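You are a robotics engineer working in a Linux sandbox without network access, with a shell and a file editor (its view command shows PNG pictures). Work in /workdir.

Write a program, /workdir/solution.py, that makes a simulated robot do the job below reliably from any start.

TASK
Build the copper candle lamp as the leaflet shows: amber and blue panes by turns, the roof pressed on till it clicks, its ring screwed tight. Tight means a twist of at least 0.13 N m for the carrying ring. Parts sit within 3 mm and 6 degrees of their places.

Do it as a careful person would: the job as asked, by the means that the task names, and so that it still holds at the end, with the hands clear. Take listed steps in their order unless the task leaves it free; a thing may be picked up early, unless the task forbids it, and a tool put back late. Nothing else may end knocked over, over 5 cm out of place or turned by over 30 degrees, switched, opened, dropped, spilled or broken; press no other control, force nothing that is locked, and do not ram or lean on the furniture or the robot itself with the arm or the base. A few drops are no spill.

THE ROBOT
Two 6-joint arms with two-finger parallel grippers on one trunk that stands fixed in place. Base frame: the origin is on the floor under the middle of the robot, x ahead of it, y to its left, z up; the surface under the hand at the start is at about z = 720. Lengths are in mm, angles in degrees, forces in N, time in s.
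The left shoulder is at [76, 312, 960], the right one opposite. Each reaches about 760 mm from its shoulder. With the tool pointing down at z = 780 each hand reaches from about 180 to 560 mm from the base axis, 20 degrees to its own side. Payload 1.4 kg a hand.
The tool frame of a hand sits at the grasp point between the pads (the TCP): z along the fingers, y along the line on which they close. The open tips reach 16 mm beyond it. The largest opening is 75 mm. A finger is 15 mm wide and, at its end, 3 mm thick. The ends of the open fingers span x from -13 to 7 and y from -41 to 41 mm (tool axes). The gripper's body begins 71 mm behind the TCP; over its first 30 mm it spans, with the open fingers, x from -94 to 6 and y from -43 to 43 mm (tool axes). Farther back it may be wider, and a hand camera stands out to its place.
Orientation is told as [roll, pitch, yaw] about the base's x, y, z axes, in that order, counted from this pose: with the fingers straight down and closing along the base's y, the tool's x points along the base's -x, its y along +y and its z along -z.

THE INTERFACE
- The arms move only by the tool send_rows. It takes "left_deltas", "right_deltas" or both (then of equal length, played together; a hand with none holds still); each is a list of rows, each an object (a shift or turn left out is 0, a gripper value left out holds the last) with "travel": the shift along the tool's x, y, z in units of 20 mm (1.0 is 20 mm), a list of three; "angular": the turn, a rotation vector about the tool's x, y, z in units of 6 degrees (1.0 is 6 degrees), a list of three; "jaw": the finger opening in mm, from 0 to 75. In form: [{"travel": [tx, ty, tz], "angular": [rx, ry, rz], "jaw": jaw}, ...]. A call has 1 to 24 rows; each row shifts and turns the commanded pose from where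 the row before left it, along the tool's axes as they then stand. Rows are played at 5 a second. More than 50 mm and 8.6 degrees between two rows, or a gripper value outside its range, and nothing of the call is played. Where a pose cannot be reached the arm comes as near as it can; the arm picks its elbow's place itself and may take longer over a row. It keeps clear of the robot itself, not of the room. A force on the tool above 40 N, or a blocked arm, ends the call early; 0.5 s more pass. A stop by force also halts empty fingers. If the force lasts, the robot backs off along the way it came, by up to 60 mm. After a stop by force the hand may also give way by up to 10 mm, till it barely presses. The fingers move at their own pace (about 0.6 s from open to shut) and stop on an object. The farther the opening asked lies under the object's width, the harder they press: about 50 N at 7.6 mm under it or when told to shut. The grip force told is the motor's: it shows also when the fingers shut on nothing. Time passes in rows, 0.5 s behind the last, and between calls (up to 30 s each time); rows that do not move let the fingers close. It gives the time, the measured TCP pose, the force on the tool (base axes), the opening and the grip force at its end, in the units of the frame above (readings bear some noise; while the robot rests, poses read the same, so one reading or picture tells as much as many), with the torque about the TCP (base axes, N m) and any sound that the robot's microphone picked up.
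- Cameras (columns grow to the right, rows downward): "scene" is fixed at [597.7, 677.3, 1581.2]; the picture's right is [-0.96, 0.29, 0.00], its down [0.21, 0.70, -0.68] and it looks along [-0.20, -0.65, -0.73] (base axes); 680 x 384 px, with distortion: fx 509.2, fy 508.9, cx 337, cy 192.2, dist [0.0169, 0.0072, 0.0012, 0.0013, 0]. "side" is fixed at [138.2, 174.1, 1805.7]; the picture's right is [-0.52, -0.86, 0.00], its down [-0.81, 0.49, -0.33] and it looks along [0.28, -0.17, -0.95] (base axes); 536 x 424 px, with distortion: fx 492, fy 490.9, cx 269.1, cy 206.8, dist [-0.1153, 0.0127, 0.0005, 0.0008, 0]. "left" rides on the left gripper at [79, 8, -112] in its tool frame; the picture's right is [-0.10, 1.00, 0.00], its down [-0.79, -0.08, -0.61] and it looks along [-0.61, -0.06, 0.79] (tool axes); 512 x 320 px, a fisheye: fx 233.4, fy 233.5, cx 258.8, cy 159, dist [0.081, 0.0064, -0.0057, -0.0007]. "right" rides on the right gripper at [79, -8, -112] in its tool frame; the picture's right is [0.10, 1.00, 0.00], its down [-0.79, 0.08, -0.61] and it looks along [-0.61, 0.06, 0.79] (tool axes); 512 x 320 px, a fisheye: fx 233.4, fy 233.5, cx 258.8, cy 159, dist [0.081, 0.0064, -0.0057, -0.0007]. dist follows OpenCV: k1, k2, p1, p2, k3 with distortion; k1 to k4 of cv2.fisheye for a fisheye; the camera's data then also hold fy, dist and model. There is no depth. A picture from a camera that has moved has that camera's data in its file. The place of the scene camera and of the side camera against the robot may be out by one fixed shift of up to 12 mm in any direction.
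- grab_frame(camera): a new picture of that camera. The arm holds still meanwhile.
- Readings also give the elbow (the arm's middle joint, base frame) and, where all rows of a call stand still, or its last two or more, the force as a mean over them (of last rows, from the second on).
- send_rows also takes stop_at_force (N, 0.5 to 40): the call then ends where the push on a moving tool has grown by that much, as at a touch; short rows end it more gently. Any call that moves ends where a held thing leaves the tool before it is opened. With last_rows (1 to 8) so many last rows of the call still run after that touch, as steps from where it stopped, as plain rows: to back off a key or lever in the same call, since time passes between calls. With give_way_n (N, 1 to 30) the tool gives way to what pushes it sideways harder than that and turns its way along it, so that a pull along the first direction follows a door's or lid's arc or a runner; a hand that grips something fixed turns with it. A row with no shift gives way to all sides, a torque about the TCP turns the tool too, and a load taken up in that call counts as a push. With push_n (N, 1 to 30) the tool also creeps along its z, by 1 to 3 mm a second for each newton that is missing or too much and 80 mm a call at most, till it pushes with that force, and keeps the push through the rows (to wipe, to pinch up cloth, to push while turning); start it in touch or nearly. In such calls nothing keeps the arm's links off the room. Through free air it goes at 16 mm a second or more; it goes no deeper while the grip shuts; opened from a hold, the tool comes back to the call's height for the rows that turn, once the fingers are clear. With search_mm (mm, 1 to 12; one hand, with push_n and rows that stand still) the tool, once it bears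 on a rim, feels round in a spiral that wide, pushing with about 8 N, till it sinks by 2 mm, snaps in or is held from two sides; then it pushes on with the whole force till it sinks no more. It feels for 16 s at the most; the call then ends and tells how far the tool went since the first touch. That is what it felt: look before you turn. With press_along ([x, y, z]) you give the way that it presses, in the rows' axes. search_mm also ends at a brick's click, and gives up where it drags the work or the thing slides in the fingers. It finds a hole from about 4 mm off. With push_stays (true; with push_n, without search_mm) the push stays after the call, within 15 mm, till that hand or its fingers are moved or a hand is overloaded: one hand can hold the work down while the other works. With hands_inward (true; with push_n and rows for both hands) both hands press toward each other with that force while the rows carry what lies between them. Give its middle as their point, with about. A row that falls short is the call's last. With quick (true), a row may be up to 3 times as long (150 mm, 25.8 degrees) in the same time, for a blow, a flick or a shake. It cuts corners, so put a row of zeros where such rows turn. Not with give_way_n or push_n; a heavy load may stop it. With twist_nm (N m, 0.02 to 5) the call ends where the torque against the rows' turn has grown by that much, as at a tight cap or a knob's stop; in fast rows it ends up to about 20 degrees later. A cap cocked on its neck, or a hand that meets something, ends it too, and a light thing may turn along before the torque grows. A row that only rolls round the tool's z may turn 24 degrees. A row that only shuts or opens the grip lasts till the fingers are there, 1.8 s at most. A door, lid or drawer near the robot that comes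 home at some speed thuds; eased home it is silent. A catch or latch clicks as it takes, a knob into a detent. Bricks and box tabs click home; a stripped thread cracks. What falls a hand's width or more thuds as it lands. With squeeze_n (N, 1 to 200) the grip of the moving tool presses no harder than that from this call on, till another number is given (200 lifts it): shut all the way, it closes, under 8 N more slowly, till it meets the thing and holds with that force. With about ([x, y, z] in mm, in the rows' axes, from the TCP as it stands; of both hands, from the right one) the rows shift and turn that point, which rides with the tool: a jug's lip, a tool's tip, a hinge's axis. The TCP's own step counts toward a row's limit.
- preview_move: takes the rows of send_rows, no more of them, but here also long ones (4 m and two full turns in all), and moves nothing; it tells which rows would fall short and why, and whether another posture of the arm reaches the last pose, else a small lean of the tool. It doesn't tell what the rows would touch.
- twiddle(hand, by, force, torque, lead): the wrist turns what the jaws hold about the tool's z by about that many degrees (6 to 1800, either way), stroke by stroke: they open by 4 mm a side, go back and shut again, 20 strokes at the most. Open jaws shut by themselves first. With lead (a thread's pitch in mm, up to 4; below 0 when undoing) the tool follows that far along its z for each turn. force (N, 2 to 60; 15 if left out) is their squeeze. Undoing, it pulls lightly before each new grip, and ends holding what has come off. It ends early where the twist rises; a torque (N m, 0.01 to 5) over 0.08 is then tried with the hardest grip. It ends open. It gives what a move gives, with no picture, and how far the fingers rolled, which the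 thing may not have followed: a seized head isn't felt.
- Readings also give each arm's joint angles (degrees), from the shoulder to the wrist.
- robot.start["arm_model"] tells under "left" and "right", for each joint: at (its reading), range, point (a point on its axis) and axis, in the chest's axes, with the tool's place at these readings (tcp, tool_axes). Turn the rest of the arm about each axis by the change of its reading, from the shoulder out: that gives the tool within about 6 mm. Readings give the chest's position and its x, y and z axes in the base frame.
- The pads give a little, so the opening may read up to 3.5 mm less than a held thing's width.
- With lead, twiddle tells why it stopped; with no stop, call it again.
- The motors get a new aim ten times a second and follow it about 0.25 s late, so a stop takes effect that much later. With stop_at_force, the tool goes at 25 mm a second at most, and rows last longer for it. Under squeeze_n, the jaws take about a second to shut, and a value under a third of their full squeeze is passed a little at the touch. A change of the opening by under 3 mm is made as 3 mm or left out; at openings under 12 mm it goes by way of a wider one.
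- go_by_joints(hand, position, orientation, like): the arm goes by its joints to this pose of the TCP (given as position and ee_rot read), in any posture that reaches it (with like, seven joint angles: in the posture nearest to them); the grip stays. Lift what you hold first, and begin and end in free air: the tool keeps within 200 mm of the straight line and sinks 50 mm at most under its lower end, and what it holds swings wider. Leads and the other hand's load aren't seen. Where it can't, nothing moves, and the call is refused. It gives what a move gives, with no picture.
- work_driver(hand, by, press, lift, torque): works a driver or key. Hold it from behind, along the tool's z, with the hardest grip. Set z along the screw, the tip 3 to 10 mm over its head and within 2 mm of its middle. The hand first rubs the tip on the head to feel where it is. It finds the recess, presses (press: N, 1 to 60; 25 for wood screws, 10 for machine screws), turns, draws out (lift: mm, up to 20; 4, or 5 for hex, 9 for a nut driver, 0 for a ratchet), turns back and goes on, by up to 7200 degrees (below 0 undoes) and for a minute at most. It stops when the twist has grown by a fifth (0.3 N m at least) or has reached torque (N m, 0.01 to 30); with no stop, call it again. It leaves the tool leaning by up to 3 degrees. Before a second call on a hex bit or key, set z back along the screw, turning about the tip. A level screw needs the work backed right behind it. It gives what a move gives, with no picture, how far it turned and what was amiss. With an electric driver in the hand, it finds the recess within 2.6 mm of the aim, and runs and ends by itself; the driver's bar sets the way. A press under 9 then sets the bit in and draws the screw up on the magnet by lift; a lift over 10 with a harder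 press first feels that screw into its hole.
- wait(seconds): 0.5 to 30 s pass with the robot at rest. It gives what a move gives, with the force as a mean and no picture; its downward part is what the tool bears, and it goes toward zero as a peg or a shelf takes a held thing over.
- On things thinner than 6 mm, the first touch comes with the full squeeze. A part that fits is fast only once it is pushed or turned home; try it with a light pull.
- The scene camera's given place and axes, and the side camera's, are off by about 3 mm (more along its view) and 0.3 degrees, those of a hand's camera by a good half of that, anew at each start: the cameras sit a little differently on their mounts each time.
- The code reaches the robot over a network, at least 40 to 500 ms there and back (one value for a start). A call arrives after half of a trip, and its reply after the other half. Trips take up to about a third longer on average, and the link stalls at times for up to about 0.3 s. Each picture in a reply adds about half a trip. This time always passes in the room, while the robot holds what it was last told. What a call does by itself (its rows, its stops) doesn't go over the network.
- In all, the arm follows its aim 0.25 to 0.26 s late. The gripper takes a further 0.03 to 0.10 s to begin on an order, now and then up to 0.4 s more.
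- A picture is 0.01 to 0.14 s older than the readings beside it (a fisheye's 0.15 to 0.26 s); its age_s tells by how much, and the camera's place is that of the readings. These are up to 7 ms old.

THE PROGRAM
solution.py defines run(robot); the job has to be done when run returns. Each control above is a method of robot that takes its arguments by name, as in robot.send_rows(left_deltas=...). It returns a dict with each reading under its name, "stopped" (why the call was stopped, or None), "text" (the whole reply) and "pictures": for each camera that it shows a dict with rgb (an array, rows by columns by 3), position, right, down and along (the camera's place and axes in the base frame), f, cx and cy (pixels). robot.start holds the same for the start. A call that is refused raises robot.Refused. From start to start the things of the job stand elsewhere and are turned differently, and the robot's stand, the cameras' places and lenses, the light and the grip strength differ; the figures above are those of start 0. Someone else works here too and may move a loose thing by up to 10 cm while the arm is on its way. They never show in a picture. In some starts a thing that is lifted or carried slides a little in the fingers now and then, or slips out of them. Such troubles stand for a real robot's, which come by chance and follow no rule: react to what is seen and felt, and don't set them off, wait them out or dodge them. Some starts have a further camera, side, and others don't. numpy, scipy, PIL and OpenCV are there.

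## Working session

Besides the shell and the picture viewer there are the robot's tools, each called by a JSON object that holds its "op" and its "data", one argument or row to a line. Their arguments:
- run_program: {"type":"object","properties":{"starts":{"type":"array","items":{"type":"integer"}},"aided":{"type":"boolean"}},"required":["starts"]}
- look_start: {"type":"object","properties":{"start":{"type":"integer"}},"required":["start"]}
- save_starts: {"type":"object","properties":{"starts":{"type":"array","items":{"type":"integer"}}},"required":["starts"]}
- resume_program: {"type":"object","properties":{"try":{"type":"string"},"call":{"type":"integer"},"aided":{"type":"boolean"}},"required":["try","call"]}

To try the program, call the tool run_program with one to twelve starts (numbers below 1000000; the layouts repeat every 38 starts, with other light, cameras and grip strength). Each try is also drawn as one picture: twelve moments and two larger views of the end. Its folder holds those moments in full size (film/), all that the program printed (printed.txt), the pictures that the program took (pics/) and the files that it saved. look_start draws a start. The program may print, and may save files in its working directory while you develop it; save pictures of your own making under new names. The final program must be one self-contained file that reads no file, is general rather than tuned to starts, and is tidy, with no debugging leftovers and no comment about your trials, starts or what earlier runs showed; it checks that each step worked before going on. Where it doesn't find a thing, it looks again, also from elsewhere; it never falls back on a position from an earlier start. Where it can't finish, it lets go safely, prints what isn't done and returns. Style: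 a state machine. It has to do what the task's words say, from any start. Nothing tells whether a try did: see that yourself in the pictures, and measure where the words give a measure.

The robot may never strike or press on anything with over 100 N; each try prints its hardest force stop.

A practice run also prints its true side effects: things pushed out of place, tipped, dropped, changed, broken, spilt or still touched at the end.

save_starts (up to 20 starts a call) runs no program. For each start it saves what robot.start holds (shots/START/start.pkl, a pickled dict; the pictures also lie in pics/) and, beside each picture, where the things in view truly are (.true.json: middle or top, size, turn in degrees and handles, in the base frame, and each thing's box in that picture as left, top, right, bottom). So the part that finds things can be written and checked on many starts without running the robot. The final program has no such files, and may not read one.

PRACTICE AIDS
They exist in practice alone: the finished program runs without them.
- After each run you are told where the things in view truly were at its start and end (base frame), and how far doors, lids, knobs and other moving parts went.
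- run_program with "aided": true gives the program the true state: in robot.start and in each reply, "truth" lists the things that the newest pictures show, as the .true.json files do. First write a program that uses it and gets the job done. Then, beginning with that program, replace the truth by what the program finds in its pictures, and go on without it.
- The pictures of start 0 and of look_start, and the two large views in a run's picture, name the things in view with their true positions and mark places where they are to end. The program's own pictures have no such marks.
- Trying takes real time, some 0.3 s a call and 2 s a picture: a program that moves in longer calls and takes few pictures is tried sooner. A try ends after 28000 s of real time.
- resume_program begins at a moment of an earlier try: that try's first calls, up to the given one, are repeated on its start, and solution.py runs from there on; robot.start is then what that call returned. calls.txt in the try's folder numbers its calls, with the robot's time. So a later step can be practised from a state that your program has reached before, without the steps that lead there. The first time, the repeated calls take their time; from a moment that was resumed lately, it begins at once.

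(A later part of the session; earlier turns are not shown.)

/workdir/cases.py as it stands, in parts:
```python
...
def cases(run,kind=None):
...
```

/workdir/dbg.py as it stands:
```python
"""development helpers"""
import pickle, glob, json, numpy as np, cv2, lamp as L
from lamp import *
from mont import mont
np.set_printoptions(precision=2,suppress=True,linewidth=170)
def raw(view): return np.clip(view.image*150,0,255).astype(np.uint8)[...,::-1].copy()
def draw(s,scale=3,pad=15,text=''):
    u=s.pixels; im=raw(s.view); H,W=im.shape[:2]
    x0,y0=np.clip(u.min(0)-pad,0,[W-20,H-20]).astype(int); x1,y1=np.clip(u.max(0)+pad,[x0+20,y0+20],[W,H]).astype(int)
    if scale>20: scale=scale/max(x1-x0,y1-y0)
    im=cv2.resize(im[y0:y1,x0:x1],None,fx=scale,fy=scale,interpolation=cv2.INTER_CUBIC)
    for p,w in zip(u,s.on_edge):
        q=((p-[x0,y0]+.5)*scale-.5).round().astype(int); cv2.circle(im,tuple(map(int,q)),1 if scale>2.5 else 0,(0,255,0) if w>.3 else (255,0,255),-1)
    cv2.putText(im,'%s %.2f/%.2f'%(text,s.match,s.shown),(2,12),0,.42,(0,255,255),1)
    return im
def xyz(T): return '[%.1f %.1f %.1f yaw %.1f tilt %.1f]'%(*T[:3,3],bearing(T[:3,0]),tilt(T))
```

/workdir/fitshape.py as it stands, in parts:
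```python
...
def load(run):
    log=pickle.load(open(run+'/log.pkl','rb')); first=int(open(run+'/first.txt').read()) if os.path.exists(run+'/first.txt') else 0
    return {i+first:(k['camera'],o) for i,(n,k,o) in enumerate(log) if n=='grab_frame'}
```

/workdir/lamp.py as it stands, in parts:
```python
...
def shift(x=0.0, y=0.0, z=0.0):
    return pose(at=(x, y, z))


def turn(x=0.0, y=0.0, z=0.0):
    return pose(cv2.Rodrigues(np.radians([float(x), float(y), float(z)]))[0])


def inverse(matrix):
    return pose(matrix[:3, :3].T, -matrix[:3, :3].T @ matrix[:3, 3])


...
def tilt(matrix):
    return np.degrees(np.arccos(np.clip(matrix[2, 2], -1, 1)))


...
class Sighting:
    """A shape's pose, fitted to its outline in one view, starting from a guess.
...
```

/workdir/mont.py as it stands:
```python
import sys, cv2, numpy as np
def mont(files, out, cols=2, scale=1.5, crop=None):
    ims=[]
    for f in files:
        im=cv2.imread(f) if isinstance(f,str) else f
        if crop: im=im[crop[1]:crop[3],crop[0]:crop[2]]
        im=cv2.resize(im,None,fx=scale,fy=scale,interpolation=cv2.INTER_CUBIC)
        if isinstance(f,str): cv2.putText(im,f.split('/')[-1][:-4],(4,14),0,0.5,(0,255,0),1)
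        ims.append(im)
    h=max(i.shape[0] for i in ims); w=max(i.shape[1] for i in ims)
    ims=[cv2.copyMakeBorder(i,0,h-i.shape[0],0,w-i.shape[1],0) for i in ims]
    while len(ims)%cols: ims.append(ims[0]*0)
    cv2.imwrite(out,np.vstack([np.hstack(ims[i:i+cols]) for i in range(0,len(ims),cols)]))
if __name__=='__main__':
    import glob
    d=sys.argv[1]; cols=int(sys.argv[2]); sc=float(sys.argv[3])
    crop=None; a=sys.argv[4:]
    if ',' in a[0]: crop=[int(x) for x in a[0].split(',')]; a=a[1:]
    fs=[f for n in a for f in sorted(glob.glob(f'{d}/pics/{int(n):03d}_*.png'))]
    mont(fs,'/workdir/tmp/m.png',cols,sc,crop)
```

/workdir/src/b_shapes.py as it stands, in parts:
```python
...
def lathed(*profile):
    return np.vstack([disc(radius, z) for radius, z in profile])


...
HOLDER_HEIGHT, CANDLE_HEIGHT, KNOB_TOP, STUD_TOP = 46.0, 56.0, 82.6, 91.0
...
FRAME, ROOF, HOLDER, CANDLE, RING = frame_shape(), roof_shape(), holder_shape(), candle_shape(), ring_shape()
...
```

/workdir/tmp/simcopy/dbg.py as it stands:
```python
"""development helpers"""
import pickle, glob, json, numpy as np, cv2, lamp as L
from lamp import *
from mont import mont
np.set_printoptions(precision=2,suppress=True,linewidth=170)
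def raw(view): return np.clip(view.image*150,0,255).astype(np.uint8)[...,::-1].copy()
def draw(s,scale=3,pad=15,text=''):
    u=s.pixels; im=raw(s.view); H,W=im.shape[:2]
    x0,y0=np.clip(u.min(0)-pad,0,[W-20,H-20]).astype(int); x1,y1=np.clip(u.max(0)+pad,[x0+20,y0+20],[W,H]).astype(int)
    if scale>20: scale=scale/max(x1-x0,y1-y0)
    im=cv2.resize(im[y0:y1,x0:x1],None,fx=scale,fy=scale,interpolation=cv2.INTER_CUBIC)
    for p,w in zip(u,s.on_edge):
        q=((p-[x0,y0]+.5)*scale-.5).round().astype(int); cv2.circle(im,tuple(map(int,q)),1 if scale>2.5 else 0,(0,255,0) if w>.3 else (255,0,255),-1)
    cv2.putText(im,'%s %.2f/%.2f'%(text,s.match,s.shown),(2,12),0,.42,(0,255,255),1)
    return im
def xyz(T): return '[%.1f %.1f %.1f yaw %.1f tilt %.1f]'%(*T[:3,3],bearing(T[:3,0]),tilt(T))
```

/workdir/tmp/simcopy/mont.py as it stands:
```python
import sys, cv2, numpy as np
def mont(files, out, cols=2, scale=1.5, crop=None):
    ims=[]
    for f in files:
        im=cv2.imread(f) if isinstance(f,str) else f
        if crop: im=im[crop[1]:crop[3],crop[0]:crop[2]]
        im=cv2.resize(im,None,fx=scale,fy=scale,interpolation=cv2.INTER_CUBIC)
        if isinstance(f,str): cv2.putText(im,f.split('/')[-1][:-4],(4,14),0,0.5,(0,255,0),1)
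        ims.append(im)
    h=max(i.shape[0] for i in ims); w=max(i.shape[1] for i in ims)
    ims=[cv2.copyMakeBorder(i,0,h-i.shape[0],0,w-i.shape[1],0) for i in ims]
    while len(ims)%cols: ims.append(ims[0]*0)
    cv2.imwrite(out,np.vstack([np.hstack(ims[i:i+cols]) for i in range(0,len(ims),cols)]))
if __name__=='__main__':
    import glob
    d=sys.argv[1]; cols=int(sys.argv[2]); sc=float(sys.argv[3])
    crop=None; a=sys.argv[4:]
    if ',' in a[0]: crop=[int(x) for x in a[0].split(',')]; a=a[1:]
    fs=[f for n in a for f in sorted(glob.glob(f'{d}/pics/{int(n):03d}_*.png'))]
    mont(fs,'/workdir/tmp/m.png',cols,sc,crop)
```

```bash
cd /workdir; cat src/c_vision.py; cat proxy.py; cat replay.py
```

```text
# ---------------------------------------------------------------- seeing

EDGE_BIAS = 0.3
ON_TABLE = (0.4, 0.4, 15, 15, 15, 1.6)
FREE = (8, 8, 8, 30, 30, 30)


def sample(image, pixels, border=cv2.BORDER_REPLICATE):
    pixels = pixels.astype(np.float32)
    return cv2.remap(image, pixels[..., 0], pixels[..., 1], cv2.INTER_LINEAR, borderMode=border)


def local_grey(rgb):
    """The colour that the grey table has in each part of a picture."""
    small = cv2.resize(rgb, None, fx=0.25, fy=0.25, interpolation=cv2.INTER_AREA).astype(np.float32) + 1
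    top = small.max(2)
    pale = (top > 80) & (top < 245) & (np.ptp(small, axis=2) < 0.35 * top)
    usual = np.median(small[pale], axis=0) if pale.sum() > 200 else np.full(3, 150, np.float32)
    grey = usual
    for tolerance, blur in ((0.2, 14), (0.12, 8), (0.07, 6), (0.05, 5)):
        ratio = np.log(small / grey)
        weight = pale * np.exp(-(np.ptp(ratio, axis=2) / tolerance) ** 2 - (ratio.mean(2) / 0.25) ** 2)
        sums = cv2.GaussianBlur(np.dstack([small * weight[..., None], weight]), (0, 0), blur)
        grey = (sums[..., :3] + 0.02 * grey) / (sums[..., 3:] + 0.02)
    brightness = grey.mean(2, keepdims=True) / usual.mean()
    return cv2.resize(grey * np.clip(brightness, 0.85, 1.25) / brightness, rgb.shape[1::-1])


class View:
    """A hand camera's picture, scaled so that the grey table is 1 in each colour."""

    def __init__(self, side, picture, calibration, play=0.0):
        self.side, self.calibration = side, calibration
        self.focal = np.array([picture["f"], picture["fy"]])
        self.middle = np.array([picture["cx"], picture["cy"]])
        self.distortion = picture["dist"]
        self.joints = solve_joints(side, picture_pose(picture) @ inverse(calibration.given_mount[side]))
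        self.joints[0] -= play
        self.image = picture["rgb"].astype(np.float32) / local_grey(picture["rgb"])
        self.unhidden = 1 - cv2.dilate(cv2.medianBlur(gripper_black(self.image), 5), np.ones((3, 3)))

    @property
    def tool(self):
        return self.calibration.tool(self.side, self.joints)

    @property
    def camera(self):
        return self.tool @ self.calibration.mount(self.side)

    def pixels(self, local):
        """Where points given in the camera's own frame show in the picture."""
        radius = np.hypot(local[..., 0], local[..., 1]) + 1e-9
        angle = np.minimum(np.arctan2(radius, local[..., 2]), 1.4)
        bent = angle * (1 + angle ** 2 * np.polyval(self.distortion[::-1], angle ** 2))
        return local[..., :2] * (bent / radius)[..., None] * self.focal + self.middle

    def without(self, things):
        """The same view, with the places where these things show counted as hidden."""
        mask, to_camera = np.zeros(self.unhidden.shape, np.uint8), inverse(self.camera)
        for thing in things:
            for piece in thing.shape.pieces:
                hull = cv2.convexHull(self.pixels(apply(to_camera @ thing.pose, piece)).astype(np.float32))
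                cv2.fillConvexPoly(mask, np.round(hull).astype(np.int32), 1)
        view = copy.copy(self)
        view.unhidden = self.unhidden * (1 - cv2.dilate(mask, np.ones((5, 5))))
        return view

    def shown(self, pixels):
        """How far pixels lie in the picture and clear of the gripper."""
        return sample(self.unhidden, pixels.reshape(-1, 1, 2), cv2.BORDER_CONSTANT)[:, 0]


def silhouette(pieces, step=2.5, focal=466.0):
    """Points on the outline of convex pieces (camera frame), and the outline's direction there."""
    axis = unit(np.vstack(pieces).mean(0))
    right = unit(np.cross([0, 1, 0], axis))
    facing = np.array([right, np.cross(axis, right), axis]).T

    def flatten(points):
        local = points @ facing
        return np.clip(focal * local[:, :2] / np.maximum(local[:, 2:], 5), -1200, 1200)

    flats = [flatten(piece) for piece in pieces]
    corner = np.vstack(flats).min(0) - 8
    mask = np.zeros((np.vstack(flats).max(0) + 9 - corner).astype(int)[::-1], np.uint8)
    starts, ends = [], []
    for piece, flat in zip(pieces, flats):
        order = cv2.convexHull(flat.astype(np.float32), returnPoints=False)[:, 0]
        cv2.fillConvexPoly(mask, np.round((flat[order] - corner) * 16).astype(np.int32), 1, shift=4)
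        starts.append(piece[order])
        ends.append(piece[np.roll(order, -1)])
    starts, ends = np.vstack(starts), np.vstack(ends)
    sides = flatten(ends) - flatten(starts)
    run = np.r_[0, np.cumsum(np.linalg.norm(sides, axis=1))]
    marks = np.arange(step, run[-1], 2 * step)
    side = np.searchsorted(run, marks) - 1
    share = ((marks - run[side]) / np.diff(run)[side])[:, None]
    points = starts[side] + share * (ends - starts)[side]
    outward = unit(sides[side])[:, ::-1] * [1, -1]
    outer = np.ones(len(points), bool)
    for away in (2, 5):
        column, row = np.round(flatten(points) + away * outward - corner).astype(int).T
        outer &= mask[row, column] == 0
    return points[outer], unit(ends - starts)[side][outer]


def nearest_edges(view, shape, pixels, normals, reach):
    """Offsets along the normals to where the shape's colour ends, and how distinct those edges are."""
    offsets = np.arange(-reach - 2.5, reach + 2.6, 0.5)
    line = pixels[:, None] + offsets[:, None] * normals[:, None]
    along = (normals[:, ::-1] * [1, -1])[:, None]
    profile = (2 * sample(view.image, line) + sample(view.image, line + along) + sample(view.image, line - along)) / 4
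    share = shape.edge_colour(profile)
    slope = np.linalg.norm(profile[:, 6:-4] - profile[:, 4:-6], axis=2)
    offsets = offsets[5:-5]
    score = slope * np.clip(share[:, 1:-9] - share[:, 10:], shape.any_edge, 1) * (1 - gripper_black(profile[:, 10:]))
    score *= np.exp(-0.5 * (offsets / (0.9 * reach)) ** 2)
    rows, peak = np.arange(len(pixels))[:, None], score.argmax(1)
    for _ in range(3):
        peak = np.clip(peak, 1, len(offsets) - 2)
        before, at, after = slope[rows, peak[:, None] + [-1, 0, 1]].T
        summit = offsets[peak] + 0.5 * np.clip(0.5 * (before - after) / np.minimum(before - 2 * at + after, -1e-6), -1, 1)
        peak = peak + np.argmax([before, at, after], axis=0) - 1
    return summit + EDGE_BIAS, ramp(score.max(1), 0.01, 0.04)


class Sighting:
    """A shape's pose, fitted to its outline in one view, starting from a guess.

    spread tells how sure the guess is: turns about and shifts along the given axes, or else upright ones through its middle.
    support counts the outline's points that lie on an edge, match is their share of the visible ones,
    and shown is the share of the outline that is visible.
    """

    def __init__(self, view, shape, guess, spread, reaches=(6, 4, 3, 2, 2), axes=None):
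        self.view, self.shape, self.pose = view, shape, guess
        self.match = self.shown = self.support = 0.0
        axes = shift(*apply(guess, shape.centre)) if axes is None else axes
        both = np.kron(np.eye(2), axes[:3, :3])
        prior = both @ np.diag(np.array(spread, float) ** -2) @ both.T
        self.covariance = np.linalg.inv(prior)
        camera, centre, change = view.camera, axes[:3, 3], np.zeros(6)
        for reach in reaches:
            local = inverse(camera) @ self.pose
            points, ways = silhouette([apply(local, piece) for piece in shape.pieces])
            if len(points) < 8:
                return
            pixels = view.pixels(points)
            flow = np.stack([view.pixels(points + step) - pixels for step in np.eye(3) * 0.01], axis=2) * 100
            normals = unit(np.einsum("nij,nj->ni", flow, ways))[:, ::-1] * [1, -1]
            offsets, distinct = nearest_edges(view, shape, pixels, normals, reach)
            shown = view.shown(pixels + 3 * normals) * view.shown(pixels - normals)
            push = np.einsum("ni,nij->nj", normals, flow) @ camera[:3, :3].T
            slope = np.c_[np.cross(apply(camera, points) - centre - change[3:], push) * np.pi / 180, push]
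            step = np.zeros(6)
            for scale in np.maximum(0.5, reach / np.array([2, 4, 6, 8])):
                weight = distinct * shown / (1 + ((offsets - slope @ step) / scale) ** 2) ** 2 / max(scale, 0.7) ** 2
                information = slope.T @ (slope * weight[:, None]) + prior
                step = np.linalg.solve(information, slope.T @ (weight * offsets) - prior @ change)
            change += step
            self.pose = shift(*change[3:]) @ turn_about(centre, change[:3]) @ guess
        self.covariance = np.linalg.inv(information)
        self.pixels, self.on_edge = pixels, distinct * shown * (np.abs(offsets - slope @ step) < 1)
        self.shown, self.support = shown.mean(), self.on_edge.sum()
        self.match = self.support / (shown.sum() + 5)


def colour_field(views, colour, front=0):
    """A function that tells, for rows of points, in what share of the views each has a colour.

    What shows against the floor before the table's front does not count.
    """
    maps = [(view, view.camera, np.dstack([colour(view.image) * view.unhidden, view.unhidden])) for view in views]

    def field(points):
        sums = 0
        for view, camera, image in maps:
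            eye, rays = camera[:3, 3], points - camera[:3, 3]
            behind = eye[0] + rays[..., :1] * (TABLE - eye[2]) / np.minimum(rays[..., 2:], -1)
            sums = sums + sample(image, view.pixels(rays @ camera[:3, :3]), cv2.BORDER_CONSTANT) * (behind > front)
        return (sums[..., 0] + 0.05) / (sums[..., 1] + 0.2)
    return field


def propose(field, shape, rests, low, high, step, count, allowed=None):
    """The resting poses between two corners of the table that best fill a shape with its colour."""
    pad, layer_height, layers = int(130 / step), 6.0, {}
    xs, ys = (np.arange(a - pad * step, b + pad * step, step) for a, b in zip(low, high))
    floor = np.stack(np.meshgrid(xs, ys, [TABLE], indexing="ij"), axis=-1)[:, :, 0]

    def filled(points):
        total = 0
        for i, j, k in np.round(points / [step, step, layer_height]).astype(int):
            if k not in layers:
                layers[k] = field(floor + UP * k * layer_height)
            total = total + layers[k][pad + i:len(xs) - pad + i, pad + j:len(ys) - pad + j]
        return total / len(points)

    poses = [shift(*-apply(turn(z=yaw) @ rest, shape.centre)[:2]) @ turn(z=yaw) @ rest
             for rest, period in rests for yaw in range(0, period, 10)]
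    scores = np.array([filled(apply(each, shape.core)) - filled(apply(each, shape.halo)) for each in poses])
    spots = floor[pad:-pad, pad:-pad]
    best, which = scores.max(0), scores.argmax(0)
    if allowed:
        best[~allowed(spots.reshape(-1, 3)).reshape(best.shape)] = 0
    found = []
    while len(found) < count and best.max() > 0.08:
        cell = np.unravel_index(best.argmax(), best.shape)
        found.append((best[cell], shift(*spots[cell]) @ poses[which[cell]]))
        best[np.linalg.norm(spots - spots[cell], axis=2) < 20] = 0
    return found


def propose_askew(field, shape, low, high):
    """Like propose, but the best of all poses over the table: random ones are bettered in ever smaller steps."""
    random = np.random.default_rng(0)
    points = np.vstack([shape.core, shape.halo]) - shape.centre

    def filled(turns, centres):
        placed = points @ turns.transpose(0, 2, 1) + centres[:, None]
        inside, beside = np.split(field(placed), [len(shape.core)], axis=1)
        return inside.mean(1) - beside.mean(1) - ramp(placed[:, :len(shape.core), 2].min(1), TABLE, TABLE - 20)

    centres = random.uniform([*low, TABLE], [*high, TABLE + 130], (20000, 3))
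    centres = centres[np.argsort(-field(centres[:, None])[:, 0])[:600]]
    turns, tries = Rotation.random(len(centres), random).as_matrix(), 16
    for step, keep in zip(np.geomspace(14, 0.5, 40), np.geomspace(600, 12, 40).astype(int)):
        noise = random.normal(0, step, (len(centres), tries, 6)) * np.linspace(0, 1, tries)[:, None]
        changes = Rotation.from_rotvec(2.5 * noise[..., :3].reshape(-1, 3), degrees=True).as_matrix()
        turns, centres = changes @ turns.repeat(tries, 0), (centres[:, None] + noise[..., 3:]).reshape(-1, 3)
        scores = filled(turns, centres)
        best = np.arange(0, len(scores), tries) + scores.reshape(-1, tries).argmax(1)
        best = best[np.argsort(-scores[best])[:keep]]
        turns, centres, scores = turns[best], centres[best], scores[best]
    return scores[0], pose(turns[0], centres[0]) @ shift(*-shape.centre)


from dbg import *
import traceback, builtins, os, functools, time
LOG=None; P=None; TILES=[]
def log(*a):
    global LOG
    if LOG is None: LOG=open('log.txt','w')
    builtins.print('[%d]'%(P.n if P else 0),*a,file=LOG,flush=True)
L.print=log
class Proxy:
    """counts calls, keeps replies"""
    def __init__(s,robot,first=0):
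        global P; P=s
        s.r=robot; s.start=robot.start; s.Refused=robot.Refused; s.n=first; s.log=[('start',{},robot.start)]; s.truth={}
        s.note(robot.start)
    def note(s,o):
        new={}
        for t in o.get('truth') or []: new.setdefault(t['name'],[]).append(t)
        s.truth.update(new)
    def __getattr__(s,name):
        if name.startswith('__'): raise AttributeError(name)
        f=getattr(s.r,name)
        def call(**k):
            o=f(**k); s.n+=1; s.log.append((name,k,o)); s.note(o)
            if o.get('stopped'): log('  STOP',o['stopped'][:170])
            snd=[l for l in o['text'].split('\n') if 'sound' in l.lower() or 'microphone' in l.lower() or 'heard' in l.lower()]
            if snd: log('  SOUND',snd)
            return o
        return call
    def save(s): pickle.dump(s.log,open('log.pkl','wb')); pickle.dump(TILES,open('tiles.pkl','wb'))
class Pk(pickle.Pickler):
    def persistent_id(s,o):
        if isinstance(o,Shape):
            for k,v in {**SHAPES,'roofed':ROOFED_FRAME}.items():
                if v is o: return k
        if isinstance(o,Proxy): return 'robot'
class Up(pickle.Unpickler):
    def persistent_load(s,k): return P if k=='robot' else {**SHAPES,'roofed':ROOFED_FRAME}[k]
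def snapshot(job,tag,extra=None):
    rep=job.reply; job.reply={k:v for k,v in rep.items() if k!='pictures'}
    try: Pk(open('snap_%s.pkl'%tag,'wb')).dump((job,P.n,extra))
    except Exception as e: log('no snapshot',e)
    job.reply=rep
def restore(path):
    job,n,extra=Up(open(path,'rb')).load()
    if P: P.n=n; open('first.txt','w').write(str(n))
    return job,extra
NAMES={'frame':'copper frame','roof':'copper roof','holder':'candle holder','candle':'short candle','ring':'carrying ring'}
def true(name):
    t=P.truth.get(NAMES.get(name,name))
    return '%s y%s t%s'%(t[0]['centre'],t[0]['yaw'],t[0]['tilt']) if t else ''
def after(cls,name,f):
    if not hasattr(cls,name): return
    g=getattr(cls,name)
    @functools.wraps(g)
    def w(*a,**k):
        r=g(*a,**k); f(r,*a,**k); return r
    setattr(cls,name,w)
LAST=[None]
after(Sighting,'__init__',lambda r,s,*a,**k: LAST.__setitem__(0,s))
def keep(s,text):
    if s is not None and hasattr(s,'pixels'): TILES.append((P.n,text,cv2.imencode('.png',draw(s,330,text='%d %s'%(P.n,text)))[1]))
def sighted(name):
    g=getattr(Scout,name)
    def w(sc,view,what,*a,**k):
        nm=what if isinstance(what,str) else 'held '+what.held_name
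        s=None
        try: s=g(sc,view,what,*a,**k); return s
        finally:
            s=s or LAST[0]; keep(s,nm)
            log('  see',nm,'%.2f/%.2f'%(s.match,s.shown),xyz(s.pose) if isinstance(what,str) else ('grip',apply(inverse(what.pose)@s.pose,s.shape.centre).round(1),'tilt %.1f'%tilt(s.pose)),true(what) if isinstance(what,str) else '')
    setattr(Scout,name,w)
sighted('sight'); sighted('sight_held')
after(Scout,'candidates',lambda r,s,v,name,*a: log('cand',name,len(v),[(round(float(x),2),round(float(b.match),2),*map(int,b.pose[:2,3]),int(tilt(b.pose))) for x,b in r[:3]]))
after(Arm,'jaws',lambda r,a,o,*b,**k: log('  jaws',a.side,round(o),'->',r,'N',a.reading('grasp_force')))
def truerel(name):
    f=P.truth.get('copper frame'); t=P.truth.get(NAMES.get(name,name.rsplit(' ',1)[0]))
    if not f or not t: return ''
    f=f[0]; t=min(t,key=lambda t:np.linalg.norm(np.subtract(t['centre'],f['centre'])[:2])-t['centre'][2]*('pane' in name))
    return '%s z%s t%s ft%s'%(np.subtract(t['centre'],f['centre'])[:2],t['foot_top_z'][0]-720,t['tilt'],f['tilt'])
def rel(job,arm):
    T=inverse(job.things['frame'].pose)@arm.held.pose; return T
def plantext(p):
    if p.arm is None: return 'none'
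    return '%s %s %.2f meet=%s spot=%s'%(p.name,p.arm.side,p.rating,p.meeting is not None,xyz(p.spot) if p.spot is not None else None)
def before(cls,name,f):
    g=getattr(cls,name)
    @functools.wraps(g)
    def w(*a,**k):
        f(*a,**k); return g(*a,**k)
    setattr(cls,name,w)
SNAPS=[True]
def entering(name):
    def f(j):
        log('STATE',name,j.left[:1],plantext(j.plan),'t=%.0f'%j.reply.get('clock',0))
        if SNAPS[0] and P and name in ('choose','put_in','press_roof','screw','recover'): snapshot(j,'%s%d'%(name,P.n),name)
    return f
for nm in 'survey choose slide_frame move_part pick hand_over put_in press_roof screw recover withdraw report'.split(): before(Job,nm,entering(nm))
after(Worker,'turn_ring',lambda r,w,arm,h,angle: log('  stroke',arm.side,angle,'tight',r,'ring',xyz(w.things['ring'].place),'frame',xyz(w.frame.pose),'true',true('ring'),true('frame')))
after(Arm,'twist',lambda r,a,*b,**k: log('  twist',b[1:],'gone %.1f'%r,a.reading('force'),a.reading('ft_torque')))
after(Arm,'press',lambda r,a,*b,**k: log('  press',b,k,a.reading('force'),a.job.reply.get('heard'),[l for l in a.job.reply['text'].split('\n') if 'felt' in l or 'sank' in l or 'first touch' in l][:1]))
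after(Worker,'watch',lambda r,j,arm,*a,**k: log('  rel',xyz(rel(j,arm)),'F',arm.reading('force'),'lag',(arm.pose-arm.aim)[:3,3].round(1),'true',truerel(arm.held_name)))
def guarded(robot,f):
    p=Proxy(robot)
    try: f(p)
    except Exception: log(traceback.format_exc(limit=-4)); builtins.print(traceback.format_exc(limit=-1))
    p.save()
"""replay.py RUN : replays a logged run through the code it ran with and stores each sight()/sight_held() case -> runs/RUN/cases.pkl"""
import sys,os,copy,builtins
from dbg import *
class Refused(Exception): pass
class Replay:
    Refused=Refused
    def __init__(s,run): s.log=pickle.load(open(f'/workdir/runs/{run}/log.pkl','rb')); s.start=s.log[0][2]; s.n=0
    def __getattr__(s,name):
        def call(**k):
            s.n+=1
            if s.n>=len(s.log) or s.log[s.n][0]!=name: raise EOFError(s.n)
            return s.log[s.n][2]
        return call
def key(shape):
    for k,v in {**SHAPES,'roofed':ROOFED_FRAME}.items():
        if v is shape: return k
if __name__=='__main__':
    run=sys.argv[1]; r=Replay(run); j=Job(r); cases=[]; L.print=lambda *a: None
    def rec(kind,view,name,**k):
        cases.append(dict(kind=kind,n=r.n,name=name,side=view.side,joints=view.joints.copy(),state=j.calibration.state.copy(),
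            things={k:(key(t.shape),t.pose,next((p for p,q in j.things.items() if q is t.parent),None)) for k,t in j.things.items()},
            held={s:(a.held_name,a.held.pose,a.pose) for s,a in j.arms.items() if a.held},**k))
    g=Scout.sight
    def sight(s,view,name,turned=0,again=False): rec('sight',view,name,turned=turned,again=again); return g(s,view,name,turned,again)
    Scout.sight=sight
    h=Scout.sight_held
    def sight_held(s,view,arm,spread=UNMOVED): rec('held',view,arm.held_name,arm=arm.side,spread=spread); return h(s,view,arm,spread)
    Scout.sight_held=sight_held
    try: j.run()
    except (EOFError,KeyError) as e: print('ended',repr(e))
    pickle.dump(cases,open(f'/workdir/runs/{run}/cases.pkl','wb')); print(run,r.n,len(cases))
```

```bash
cd /workdir; grep -H "see held candle" runs/044_start*/log.txt runs/040_start*/log.txt | sed 's/runs.//; s/.log.txt//' | cut -c1-140; cat tiles.py | head -20; grep -n "CANDLE" src/b_shapes.py src/f_plan.py; sed -n 1,60p src/b_shapes.py
```

```text
044_start76:[83]   see held candle 0.74/0.48 ('grip', array([ 1.1,  0.8, 23.3]), 'tilt 11.2') 
044_start76:[128]   see held candle 0.66/0.49 ('grip', array([ 0.9,  1.3, 23. ]), 'tilt 0.5') 
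044_start76:[149]   see held candle 0.85/0.44 ('grip', array([-1.2,  0.6, 20.5]), 'tilt 9.0') 
044_start76:[194]   see held candle 0.49/0.43 ('grip', array([-1.3,  0.6, 20.2]), 'tilt 0.0') 
044_start76:[217]   see held candle 0.84/0.51 ('grip', array([ 3.6,  0.7, 15. ]), 'tilt 0.5') 
044_start77:[87]   see held candle 0.84/0.45 ('grip', array([-0.8, -0.6, 21.6]), 'tilt 8.3') 
044_start77:[132]   see held candle 0.70/0.47 ('grip', array([-0.7, -0.9, 14.9]), 'tilt 7.1') 
044_start77:[153]   see held candle 0.59/0.43 ('grip', array([-0.4, -0.4, 15.3]), 'tilt 0.1') 
044_start78:[118]   see held candle 0.76/0.41 ('grip', array([-1.4, -1. , 16. ]), 'tilt 0.2') 
044_start79:[94]   see held candle 0.86/0.42 ('grip', array([-1.3,  1.4, 18.2]), 'tilt 13.6') 
044_start79:[118]   see held candle 0.57/0.47 ('grip', array([ 1.6,  0.3, 16. ]), 'tilt 0.3') 
044_start80:[94]   see held candle 0.64/0.49 ('grip', array([ 1.1,  0.5, 16.6]), 'tilt 0.4') 
044_start81:[81]   see held candle 0.83/0.46 ('grip', array([ 1.5,  0.3, 16. ]), 'tilt 0.2') 
044_start82:[81]   see held candle 0.89/0.45 ('grip', array([ 0.3, -1.1, 17.3]), 'tilt 0.1') 
044_start83:[160]   see held candle 0.79/0.48 ('grip', array([ 2.3, -0.8, 14.8]), 'tilt 0.2') 
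044_start84:[111]   see held candle 0.77/0.49 ('grip', array([ 2.4, -0.1, 13.7]), 'tilt 0.2') 
044_start85:[81]   see held candle 0.69/0.47 ('grip', array([-1.6, -0.9, 16.6]), 'tilt 0.2') 
044_start86:[83]   see held candle 0.53/0.47 ('grip', array([-2.4,  0.6, 16.7]), 'tilt 0.2') 
044_start87:[76]   see held candle 0.75/0.48 ('grip', array([ 3.2,  0.5, 13.4]), 'tilt 0.1') 
040_start66:[87]   see held candle 0.57/0.54 ('grip', array([ 4.2,  0.3, 21.3]), 'tilt 0.2') 
040_start67:[82]   see held candle 0.76/0.55 ('grip', array([ 4. ,  0.1, 19.8]), 'tilt 0.3') 
040_start68:[95]   see held candle 0.77/0.50 ('grip', array([ 1.4, -0.5, 19. ]), 'tilt 0.1') 
040_start69:[208]   see held candle 0.55/0.52 ('grip', array([ 3.6,  0.6, 20.9]), 'tilt 0.3') 
040_start70:[86]   see held candle 0.73/0.57 ('grip', array([ 1.7,  0.2, 21.3]), 'tilt 0.4') 
040_start71:[84]   see held candle 0.87/0.54 ('grip', array([ 4.7,  0.2, 21.4]), 'tilt 0.5') 
040_start72:[99]   see held candle 0.65/0.72 ('grip', array([ 6.8, -0.3, 25.7]), 'tilt 0.4') 
040_start73:[98]   see held candle 0.75/0.51 ('grip', array([ 1.6,  1. , 21.8]), 'tilt 0.1') 
040_start74:[89]   see held candle 0.59/0.51 ('grip', array([ 2.7,  1.1, 21.8]), 'tilt 0.2') 
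040_start75:[83]   see held candle 0.80/0.58 ('grip', array([ 3.8, -0.9, 21.2]), 'tilt 0.1') 
040_start91:[86]   see held candle 0.66/0.57 ('grip', array([ 4.6, -1.6, 19.6]), 'tilt 0.1') 
040_start91:[179]   see held candle 0.35/0.64 ('grip', array([ 4.7, -2.8, 18.8]), 'tilt 2.5') 
040_start91:[216]   see held candle 0.11/0.64 ('grip', array([ 4.7, -2.6, 18.9]), 'tilt 0.2') 
040_start91:[301]   see held candle 0.07/0.60 ('grip', array([ 4.1, -2.2, 18.6]), 'tilt 2.7') 
040_start91:[390]   see held candle 0.10/0.63 ('grip', array([ 4. , -2. , 18.6]), 'tilt 2.9') 
040_start91:[471]   see held candle 0.11/0.69 ('grip', array([ 3.9, -1.7, 18.3]), 'tilt 0.7') 
040_start91:[564]   see held candle 0.16/0.67 ('grip', array([ 3.4, -1.7, 17.9]), 'tilt 0.2') 
040_start93:[245]   see held candle 0.72/0.56 ('grip', array([ 4.2, -0.1, 20.4]), 'tilt 0.5') 
"""tiles.py RUN cols n1 n2 ... (call numbers; a-b ranges) [name filter] -> tmp/m.png"""
import sys,pickle,cv2,numpy as np,glob
run=sorted(glob.glob('/workdir/runs/'+sys.argv[1]+'*'))[0]; cols=int(sys.argv[2]); want=set(); flt=''
for a in sys.argv[3:]:
    if not a[0].isdigit(): flt=a
    elif '-' in a: x,y=a.split('-'); want|=set(range(int(x),int(y)+1))
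    else: want.add(int(a))
T=[cv2.imdecode(b,1) for n,t,b in pickle.load(open(run+'/tiles.pkl','rb')) if n in want and flt in t]
H=max(t.shape[0] for t in T); W=max(t.shape[1] for t in T); M=np.zeros((H*((len(T)+cols-1)//cols),W*min(cols,len(T)),3),np.uint8)
for i,t in enumerate(T): M[i//cols*H:][:t.shape[0],i%cols*W:][:,:t.shape[1]]=t
cv2.imwrite('/workdir/tmp/m.png',M); print(M.shape)
src/b_shapes.py:115:HOLDER_HEIGHT, CANDLE_HEIGHT, KNOB_TOP, STUD_TOP = 46.0, 56.0, 82.6, 91.0
src/b_shapes.py:118:HOLDER_SEAT, CANDLE_SEAT, PANE_SEAT, ROOF_SEAT, RING_SEAT, THREAD_START = 13.0, 41.0, 20.0, 111.0, 195.0, 198.0
src/b_shapes.py:120:PANE_FLIP, CANDLE_FLIP = (turn_about((0, 0, height / 2), (180, 0, 0)) for height in (PANE_HEIGHT, CANDLE_HEIGHT))
src/b_shapes.py:157:    return Shape(wax, [lathed((11, 0), (11, CANDLE_HEIGHT))], [cylinder(11, 0, 61)], [(STANDING, 1), (lying, 180)], core, halo)
src/b_shapes.py:186:FRAME, ROOF, HOLDER, CANDLE, RING = frame_shape(), roof_shape(), holder_shape(), candle_shape(), ring_shape()
src/b_shapes.py:206:SHAPES = {"frame": FRAME, "roof": ROOF, "holder": HOLDER, "candle": CANDLE, "ring": RING, "rack": RACK,
src/f_plan.py:52:    CANDLE: Handling(grips_at((0, 0, 38), ALL_ROUND, (-36, -20, 0, 10, 18, 26, 34, 46)), 22, 30, seats_at(CANDLE_SEAT, 5),
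src/f_plan.py:53:                     hover=94, entry=HOLDER_SEAT + HOLDER_HEIGHT - CANDLE_SEAT),
src/f_plan.py:64:    CANDLE: Handling(grips_across(9, 3, (-16, 0, 16), range(-36, 37, 12)), 22, 30),
src/f_plan.py:131:                between_posts = shape in (HOLDER, CANDLE) and abs(wrap(bearing(hand[:3, 1]), 60)) > 8
# ---------------------------------------------------------------- colours

def hue_saturation_value(image):
    return cv2.split(cv2.cvtColor(np.ascontiguousarray(image, np.float32), cv2.COLOR_RGB2HSV))


def copper(image):
    hue, saturation, value = hue_saturation_value(image)
    hue = wrap(hue)
    return ramp(hue, -8, 2) * ramp(hue, 29, 23) * ramp(saturation, 0.2, 0.4) * ramp(value, 0.05, 0.12)


def brass(image):
    hue, saturation, value = hue_saturation_value(image)
    return ramp(hue, 26, 34) * ramp(hue, 62, 54) * ramp(saturation, 0.3, 0.55) * ramp(value, 0.05, 0.12)


def wax(image):
    red, green, blue_ = np.moveaxis(image, -1, 0) + 0.02
    yellow = np.log((red + 2 * green) / (3 * blue_))
    likeness = ramp(yellow, 0.015, 0.1) + ramp(green, 1.06, 1.25) * ramp(yellow, -0.02, 0.03)
    return np.minimum(likeness, 1) * ramp(yellow, 0.36, 0.26) * ramp(green, 0.5, 0.65) * ramp(red / green, 1.3, 1.2)


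def wax_or_white(image):
    _, saturation, value = hue_saturation_value(image)
    return 0.6 * wax(image) + 0.4 * ramp(saturation, 0.4, 0.25) * ramp(value, 0.4, 1.3)


def warmth(image):
    return np.log((image[..., 0] + 0.03) / (image[..., 2] + 0.03))


def amber(image):
    """A pane is deep yellow while it stands and pale orange when it lies."""
    warm = warmth(image)
    yellow = warmth(image[..., [1, 1, 2]]) / np.maximum(warm, 0.1)
    pale = ramp(warm, 0.22, 0.34) * ramp(yellow, 0.4, 0.48) * ramp(yellow, 0.7, 0.6) * ramp(image[..., 0], 0.65, 0.85)
    return np.maximum(ramp(warm, 0.48, 0.72) * ramp(yellow, 0.49, 0.58), pale)


def blue(image):
    return ramp(warmth(image), -0.1, -0.45)


def yellowish(image):
    return ramp(image[..., 1] - image[..., 2], -0.6, 0.6) * 2


def bluish(image):
    return -yellowish(image)


def gripper_black(image):
    _, saturation, value = hue_saturation_value(image)
    return ramp(value, 0.62, 0.45) * np.maximum(ramp(saturation, 0.4, 0.3), ramp(value, 0.12, 0.05))


EDGE_COLOURS = {wax: wax_or_white, amber: yellowish, blue: bluish}
```

```bash
cd /workdir; python3 - <<'E'
import pickle,cv2,numpy as np
want=[(76,83),(76,149),(77,87),(79,94),(76,217),(77,153),(80,94),(86,83)]
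T=[]
for s,n in want:
    T+=[cv2.imdecode(b,1) for k,t,b in pickle.load(open(f'runs/044_start{s}/tiles.pkl','rb')) if k==n and 'held' in t][:1]
H=max(t.shape[0] for t in T); W=max(t.shape[1] for t in T); cols=4; M=np.zeros((H*2,W*cols,3),np.uint8)
for i,t in enumerate(T): M[i//cols*H:][:t.shape[0],i%cols*W:][:,:t.shape[1]]=t
cv2.imwrite('tmp/m.png',M); print(M.shape)
E
cat cases.py; cat dbg.py
```

```text
(660, 852, 3)
from dbg import *
from replay import Replay
def cases(run,kind=None):
    r=Replay(run); j=Job(r); S={**SHAPES,'roofed':ROOFED_FRAME}
    for c in pickle.load(open(f'/workdir/runs/{run}/cases.pkl','rb')):
        if kind and c['kind']!=kind: continue
        j.calibration.state=c['state']; j.things.clear()
        for k,(sh,T,par) in c['things'].items(): j.things[k]=Thing(S[sh],T)
        for k,(sh,T,par) in c['things'].items():
            if par: j.things[k].parent=j.things[par]; j.things[k].place=inverse(c['things'][par][1])@T
        for s,a in j.arms.items():
            a.held=Thing(SHAPES[c['held'][s][0]],c['held'][s][1]) if s in c['held'] else None
        v=View(c['side'],r.log[c['n']][2]['pictures'][c['side']],j.calibration); v.joints=c['joints']
        yield j,v,c
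"""development helpers"""
import pickle, glob, json, numpy as np, cv2, lamp as L
from lamp import *
from mont import mont
np.set_printoptions(precision=2,suppress=True,linewidth=170)
def raw(view): return np.clip(view.image*150,0,255).astype(np.uint8)[...,::-1].copy()
def draw(s,scale=3,pad=15,text=''):
    u=s.pixels; im=raw(s.view); H,W=im.shape[:2]
    x0,y0=np.clip(u.min(0)-pad,0,[W-20,H-20]).astype(int); x1,y1=np.clip(u.max(0)+pad,[x0+20,y0+20],[W,H]).astype(int)
    if scale>20: scale=scale/max(x1-x0,y1-y0)
    im=cv2.resize(im[y0:y1,x0:x1],None,fx=scale,fy=scale,interpolation=cv2.INTER_CUBIC)
    for p,w in zip(u,s.on_edge):
        q=((p-[x0,y0]+.5)*scale-.5).round().astype(int); cv2.circle(im,tuple(map(int,q)),1 if scale>2.5 else 0,(0,255,0) if w>.3 else (255,0,255),-1)
    cv2.putText(im,'%s %.2f/%.2f'%(text,s.match,s.shown),(2,12),0,.42,(0,255,255),1)
    return im
def xyz(T): return '[%.1f %.1f %.1f yaw %.1f tilt %.1f]'%(*T[:3,3],bearing(T[:3,0]),tilt(T))
```

View /workdir/tmp/m.png

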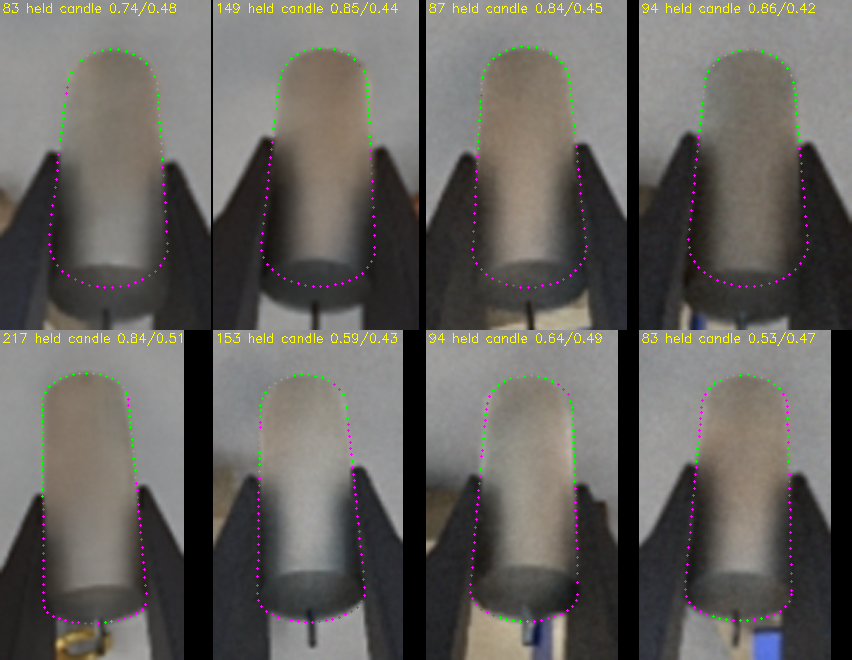

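```bash
cd /workdir; cmp lamp.py tmp/lamp_044.py; time (for s in 76 77 78 79 80 81 82 83 84 85 86 87; do echo 044_start$s; done | xargs -P2 -n1 timeout 280 python3 replay.py 2>&1 | tail -30) 
```

```text
044_start77 660 310
044_start76 704 296
044_start78 577 224
044_start79 584 229
044_start80 577 243
044_start81 534 214
044_start82 569 240
044_start83 719 323
044_start84 565 229
044_start85 515 204
044_start86 520 219
044_start87 532 222
real	5m51.657s
user	10m35.856s
sys	0m5.667s
```

```bash
cd /workdir; cat > t90.py <<'E'
from cases import *
import c_dummy if False else None
E
cat > t90.py <<'E'
from cases import *
def cshape(r0,r1=None):
    s=copy.copy(CANDLE); s.pieces=[lathed((r0,0),(r1 or r0,CANDLE_HEIGHT))]; return s
import copy
C=[]
for s in range(76,88):
    for j,v,c in cases(f'044_start{s}','held'):
        if c['name']=='candle' and c['spread']==JUST_GRIPPED:
            _,T,hand=c['held'][c['arm']]
            pads=hand@shift(*PAD); out=[]
            for r in (11,10.7,10.4,10.1):
                q=Sighting(v,cshape(r),T,JUST_GRIPPED,(4,3,2,2),pads)
                d=inverse(hand)[:3,:3]@(q.pose-T)[:3,3]
                out.append('%.2f %s'%(q.match,d.round(1)))
            print(s,c['n'],'lean %.0f'%tilt(hand@turn(x=180)),' | '.join(out))
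E
python3 t90.py; sed -n 100,165p src/b_shapes.py
```

```text
76 83 lean 18 0.54 [-0.4  0.8  0.2] | 0.61 [-0.1  0.6  0.3] | 0.67 [0.3 0.6 0. ] | 0.68 [0.5 0.8 0.1]
76 128 lean 7 0.66 [-0.2  1.3 -0.3] | 0.56 [-0.   1.  -0.1] | 0.47 [ 0.3  0.8 -0.1] | 0.41 [0.4 0.4 0.1]
76 149 lean 18 0.63 [-0.8  0.8 -0. ] | 0.79 [-0.7  0.5  0.3] | 0.84 [-0.3  0.4 -0. ] | 0.71 [ 0.1  0.6 -0.3]
76 194 lean 9 0.49 [-0.1 -0.7 -0.3] | 0.40 [ 0.  -0.4  0.1] | 0.41 [ 0.4 -0.2 -0. ] | 0.38 [ 0.6 -0.   0. ]
76 217 lean 26 0.84 [-0.1  0.6 -0. ] | 0.84 [ 0.5  0.4 -0.4] | 0.72 [ 0.9  0.3 -0.8] | 0.55 [ 1.  -0.1 -0.2]
77 87 lean 18 0.61 [-0.5 -0.3  0.2] | 0.68 [-0.1 -0.4  0.2] | 0.71 [ 0.3 -0.5 -0.1] | 0.70 [ 0.3 -0.2  0.3]
77 132 lean 10 0.49 [-0.1 -0.2 -0.2] | 0.48 [-0.1 -0.6 -0.1] | 0.51 [ 0.  -0.9 -0. ] | 0.51 [ 0.4 -1.  -0.1]
77 153 lean 18 0.59 [-0.2 -0.3 -0.2] | 0.47 [ 0.1  0.1 -0.2] | 0.38 [ 0.3 -0.2  0. ] | 0.42 [ 0.6 -0.5  0. ]
78 118 lean 18 0.76 [-0.4 -1.1  0.3] | 0.77 [ 0.1 -1.2 -0.2] | 0.76 [ 0.4 -1.4 -0.2] | 0.70 [ 0.6 -1.6 -0.1]
79 94 lean 18 0.25 [-0.3  0.5 -0.1] | 0.44 [-0.9  1.1  0.4] | 0.51 [ 0.3  1.  -0.1] | 0.54 [ 0.5  0.8 -0.3]
79 118 lean 19 0.57 [ 0.3  0.4 -0.3] | 0.64 [0.1 1.1 0.6] | 0.72 [0.4 1.1 0.5] | 0.70 [0.9 0.9 0.2]
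80 94 lean 18 0.64 [-0.3  0.5 -0.4] | 0.69 [-0.1  0.8 -0.4] | 0.71 [ 0.6  0.8 -0.4] | 0.60 [ 0.5  0.5 -0.2]
81 81 lean 18 0.83 [ 0.1  0.3 -0.8] | 0.71 [ 0.1  0.6 -0.1] | 0.78 [ 0.3  0.9 -0.1] | 0.80 [ 0.9  0.8 -0.8]
82 81 lean 18 0.89 [ 0.6 -1.2  1.4] | 0.88 [ 1.3 -1.1  0.1] | 0.87 [ 1.9 -1.1 -0.6] | 0.58 [ 1.8 -0.7  0.2]
83 160 lean 34 0.79 [-0.  -0.9  0.4] | 0.85 [ 0.6 -0.8 -0.6] | 0.65 [ 0.7 -0.5 -0.4] | 0.51 [ 0.7 -0.2 -0.2]
84 111 lean 26 0.77 [-0.6 -0.1  0.4] | 0.72 [-0.3  0.1  0.1] | 0.81 [ 0.2  0.2 -0.4] | 0.70 [0.2 0.5 0.1]
85 81 lean 18 0.69 [-0.6 -0.9  0.1] | 0.67 [-0.3 -1.2 -0.1] | 0.75 [ 0.  -1.4 -0.4] | 0.78 [ 0.6 -1.5 -1.2]
86 83 lean 18 0.53 [-2.2  0.6 -0. ] | 0.61 [-1.8  0.7 -0.5] | 0.63 [-1.4  0.9 -0.6] | 0.73 [-1.1  0.7 -1. ]
87 76 lean 26 0.75 [ 0.6  0.5 -0.7] | 0.58 [0.6 1.  0.1] | 0.67 [0.8 1.2 0.3] | 0.68 [ 1.2  1.2 -0.3]
    rests are the ways in which it can lie on the table, each with its period in yaw.
    core are points inside it; halo are points in the free air beside it.
    """

    def __init__(self, colour, pieces, solids, rests=(), core=(UP,), halo=(UP,)):
        self.colour, self.pieces, self.solids, self.rests = colour, pieces, np.array(solids, float), rests
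        self.edge_colour, self.any_edge = EDGE_COLOURS.get(colour, colour), 0.4 if colour is wax else 0
        self.core, self.halo = np.vstack(core), np.vstack(halo)
        corners = np.vstack(pieces)
        self.centre = (corners.min(0) + corners.max(0)) / 2
        self.height = corners[:, 2].max()
        self.hull = corners[np.unique(np.round(corners / 6), axis=0, return_index=True)[1]]


POST_RADIUS, POST_TOP, SLOT_APOTHEM, FLOOR_HEIGHT = 60.4, 119.7, 53.6, 20.0
HOLDER_HEIGHT, CANDLE_HEIGHT, KNOB_TOP, STUD_TOP = 46.0, 56.0, 82.6, 91.0
EYE_CENTRE, EYE_RADIUS, EYE_WIRE, COLLAR_HEIGHT = 30.2, 16.1, 2.9, 11.6
PANE_WIDTH, PANE_HEIGHT, RACK_FLOOR, RACK_TOP = 53.0, 98.0, 8.0, 24.0
HOLDER_SEAT, CANDLE_SEAT, PANE_SEAT, ROOF_SEAT, RING_SEAT, THREAD_START = 13.0, 41.0, 20.0, 111.0, 195.0, 198.0
STANDING = np.eye(4)
PANE_FLIP, CANDLE_FLIP = (turn_about((0, 0, height / 2), (180, 0, 0)) for height in (PANE_HEIGHT, CANDLE_HEIGHT))


def frame_shape():
    section = [(66.5, 0), (61.2, 9.2), (54.2, 5.2), (54.2, -5.2), (61.2, -9.2)]
    post = np.array([(x, y, z) for x, y in section for z in (5, POST_TOP)])
    pieces = [hexagonal((68, 0), (68, 3.8), (58.5, 16)), hexagonal((55.7, 1), (55.7, 32))]
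    pieces += [apply(turn(z=60 * k), post) for k in range(6)]
    solids = [cylinder(76, 0, 12), cylinder(65, 0, 32)]
    solids += [cylinder(9, 0, POST_TOP, x, y) for x, y, _ in disc(POST_RADIUS, 0, 6)]
    core = [disc(POST_RADIUS, z, 6) for z in (48, 72, 96, 112)] + [disc(60, 8, 12), disc(25, 16, 6)]
    halo = [disc(92, 0, 18)] + [apply(turn(z=30), disc(64, z, 6)) for z in (96, 112)]
    return Shape(copper, pieces, solids, [(STANDING, 60)], core, halo)


def roof_shape():
    pieces = [hexagonal((60.6, 0), (60.6, 10)), hexagonal((69, 9.5), (69, 10.7), (46.7, 22.7)),
              hexagonal((46.7, 10), (46.7, 34.5), (34, 51.1), (7.8, 65.1)), lathed((13.8, 50), (13.8, KNOB_TOP))]
    solids = [cylinder(78, 0, 14), cylinder(62, 0, 24), cylinder(51, 0, 42), cylinder(35, 0, 56),
              cylinder(14, 0, KNOB_TOP), cylinder(3, 0, STUD_TOP)]
    core = [disc(70, 10, 6), disc(58, 16, 12), disc(40, 32, 6), disc(20, 48, 6), disc(4, 72, 3)]
    halo = [apply(turn(z=30), disc(79, 10, 6)), disc(90, 10, 18)]
    return Shape(copper, pieces, solids, [(STANDING, 60)], core, halo)


def holder_shape():
    pieces = [lathed((19, 0), (19, 7), (6.5, 13)), lathed((6.5, 7), (6.5, 25)), lathed((15, 23.5), (15, HOLDER_HEIGHT))]
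    lying = shift(z=19) @ turn(x=96)
    core = [disc(13, 4, 6), disc(10, 28, 4), disc(11, 40, 6)]
    return Shape(brass, pieces, [cylinder(19, 0, 12), cylinder(15, 0, HOLDER_HEIGHT)], [(STANDING, 1), (lying, 360)],
                 core, [disc(30, 0, 10), disc(26, 44, 10), disc(1, 60, 2)])


def candle_shape():
    lying = shift(z=11) @ turn(x=90)
    core = [disc(5, z, 4) for z in (8, 20, 32, 48)]
    halo = [disc(20, z, 8) for z in (0, 28, 56)] + [disc(1, 76, 2)]
    return Shape(wax, [lathed((11, 0), (11, CANDLE_HEIGHT))], [cylinder(11, 0, 61)], [(STANDING, 1), (lying, 180)], core, halo)


def ring_shape():
    def circle(radius, corners):
        return apply(shift(z=EYE_CENTRE) @ turn(x=90), disc(radius, 0, corners))

    wire = apply(shift(x=EYE_RADIUS) @ turn(x=90), disc(EYE_WIRE, 0, 10))
    link = np.vstack([wire, apply(turn(z=20), wire)])
```

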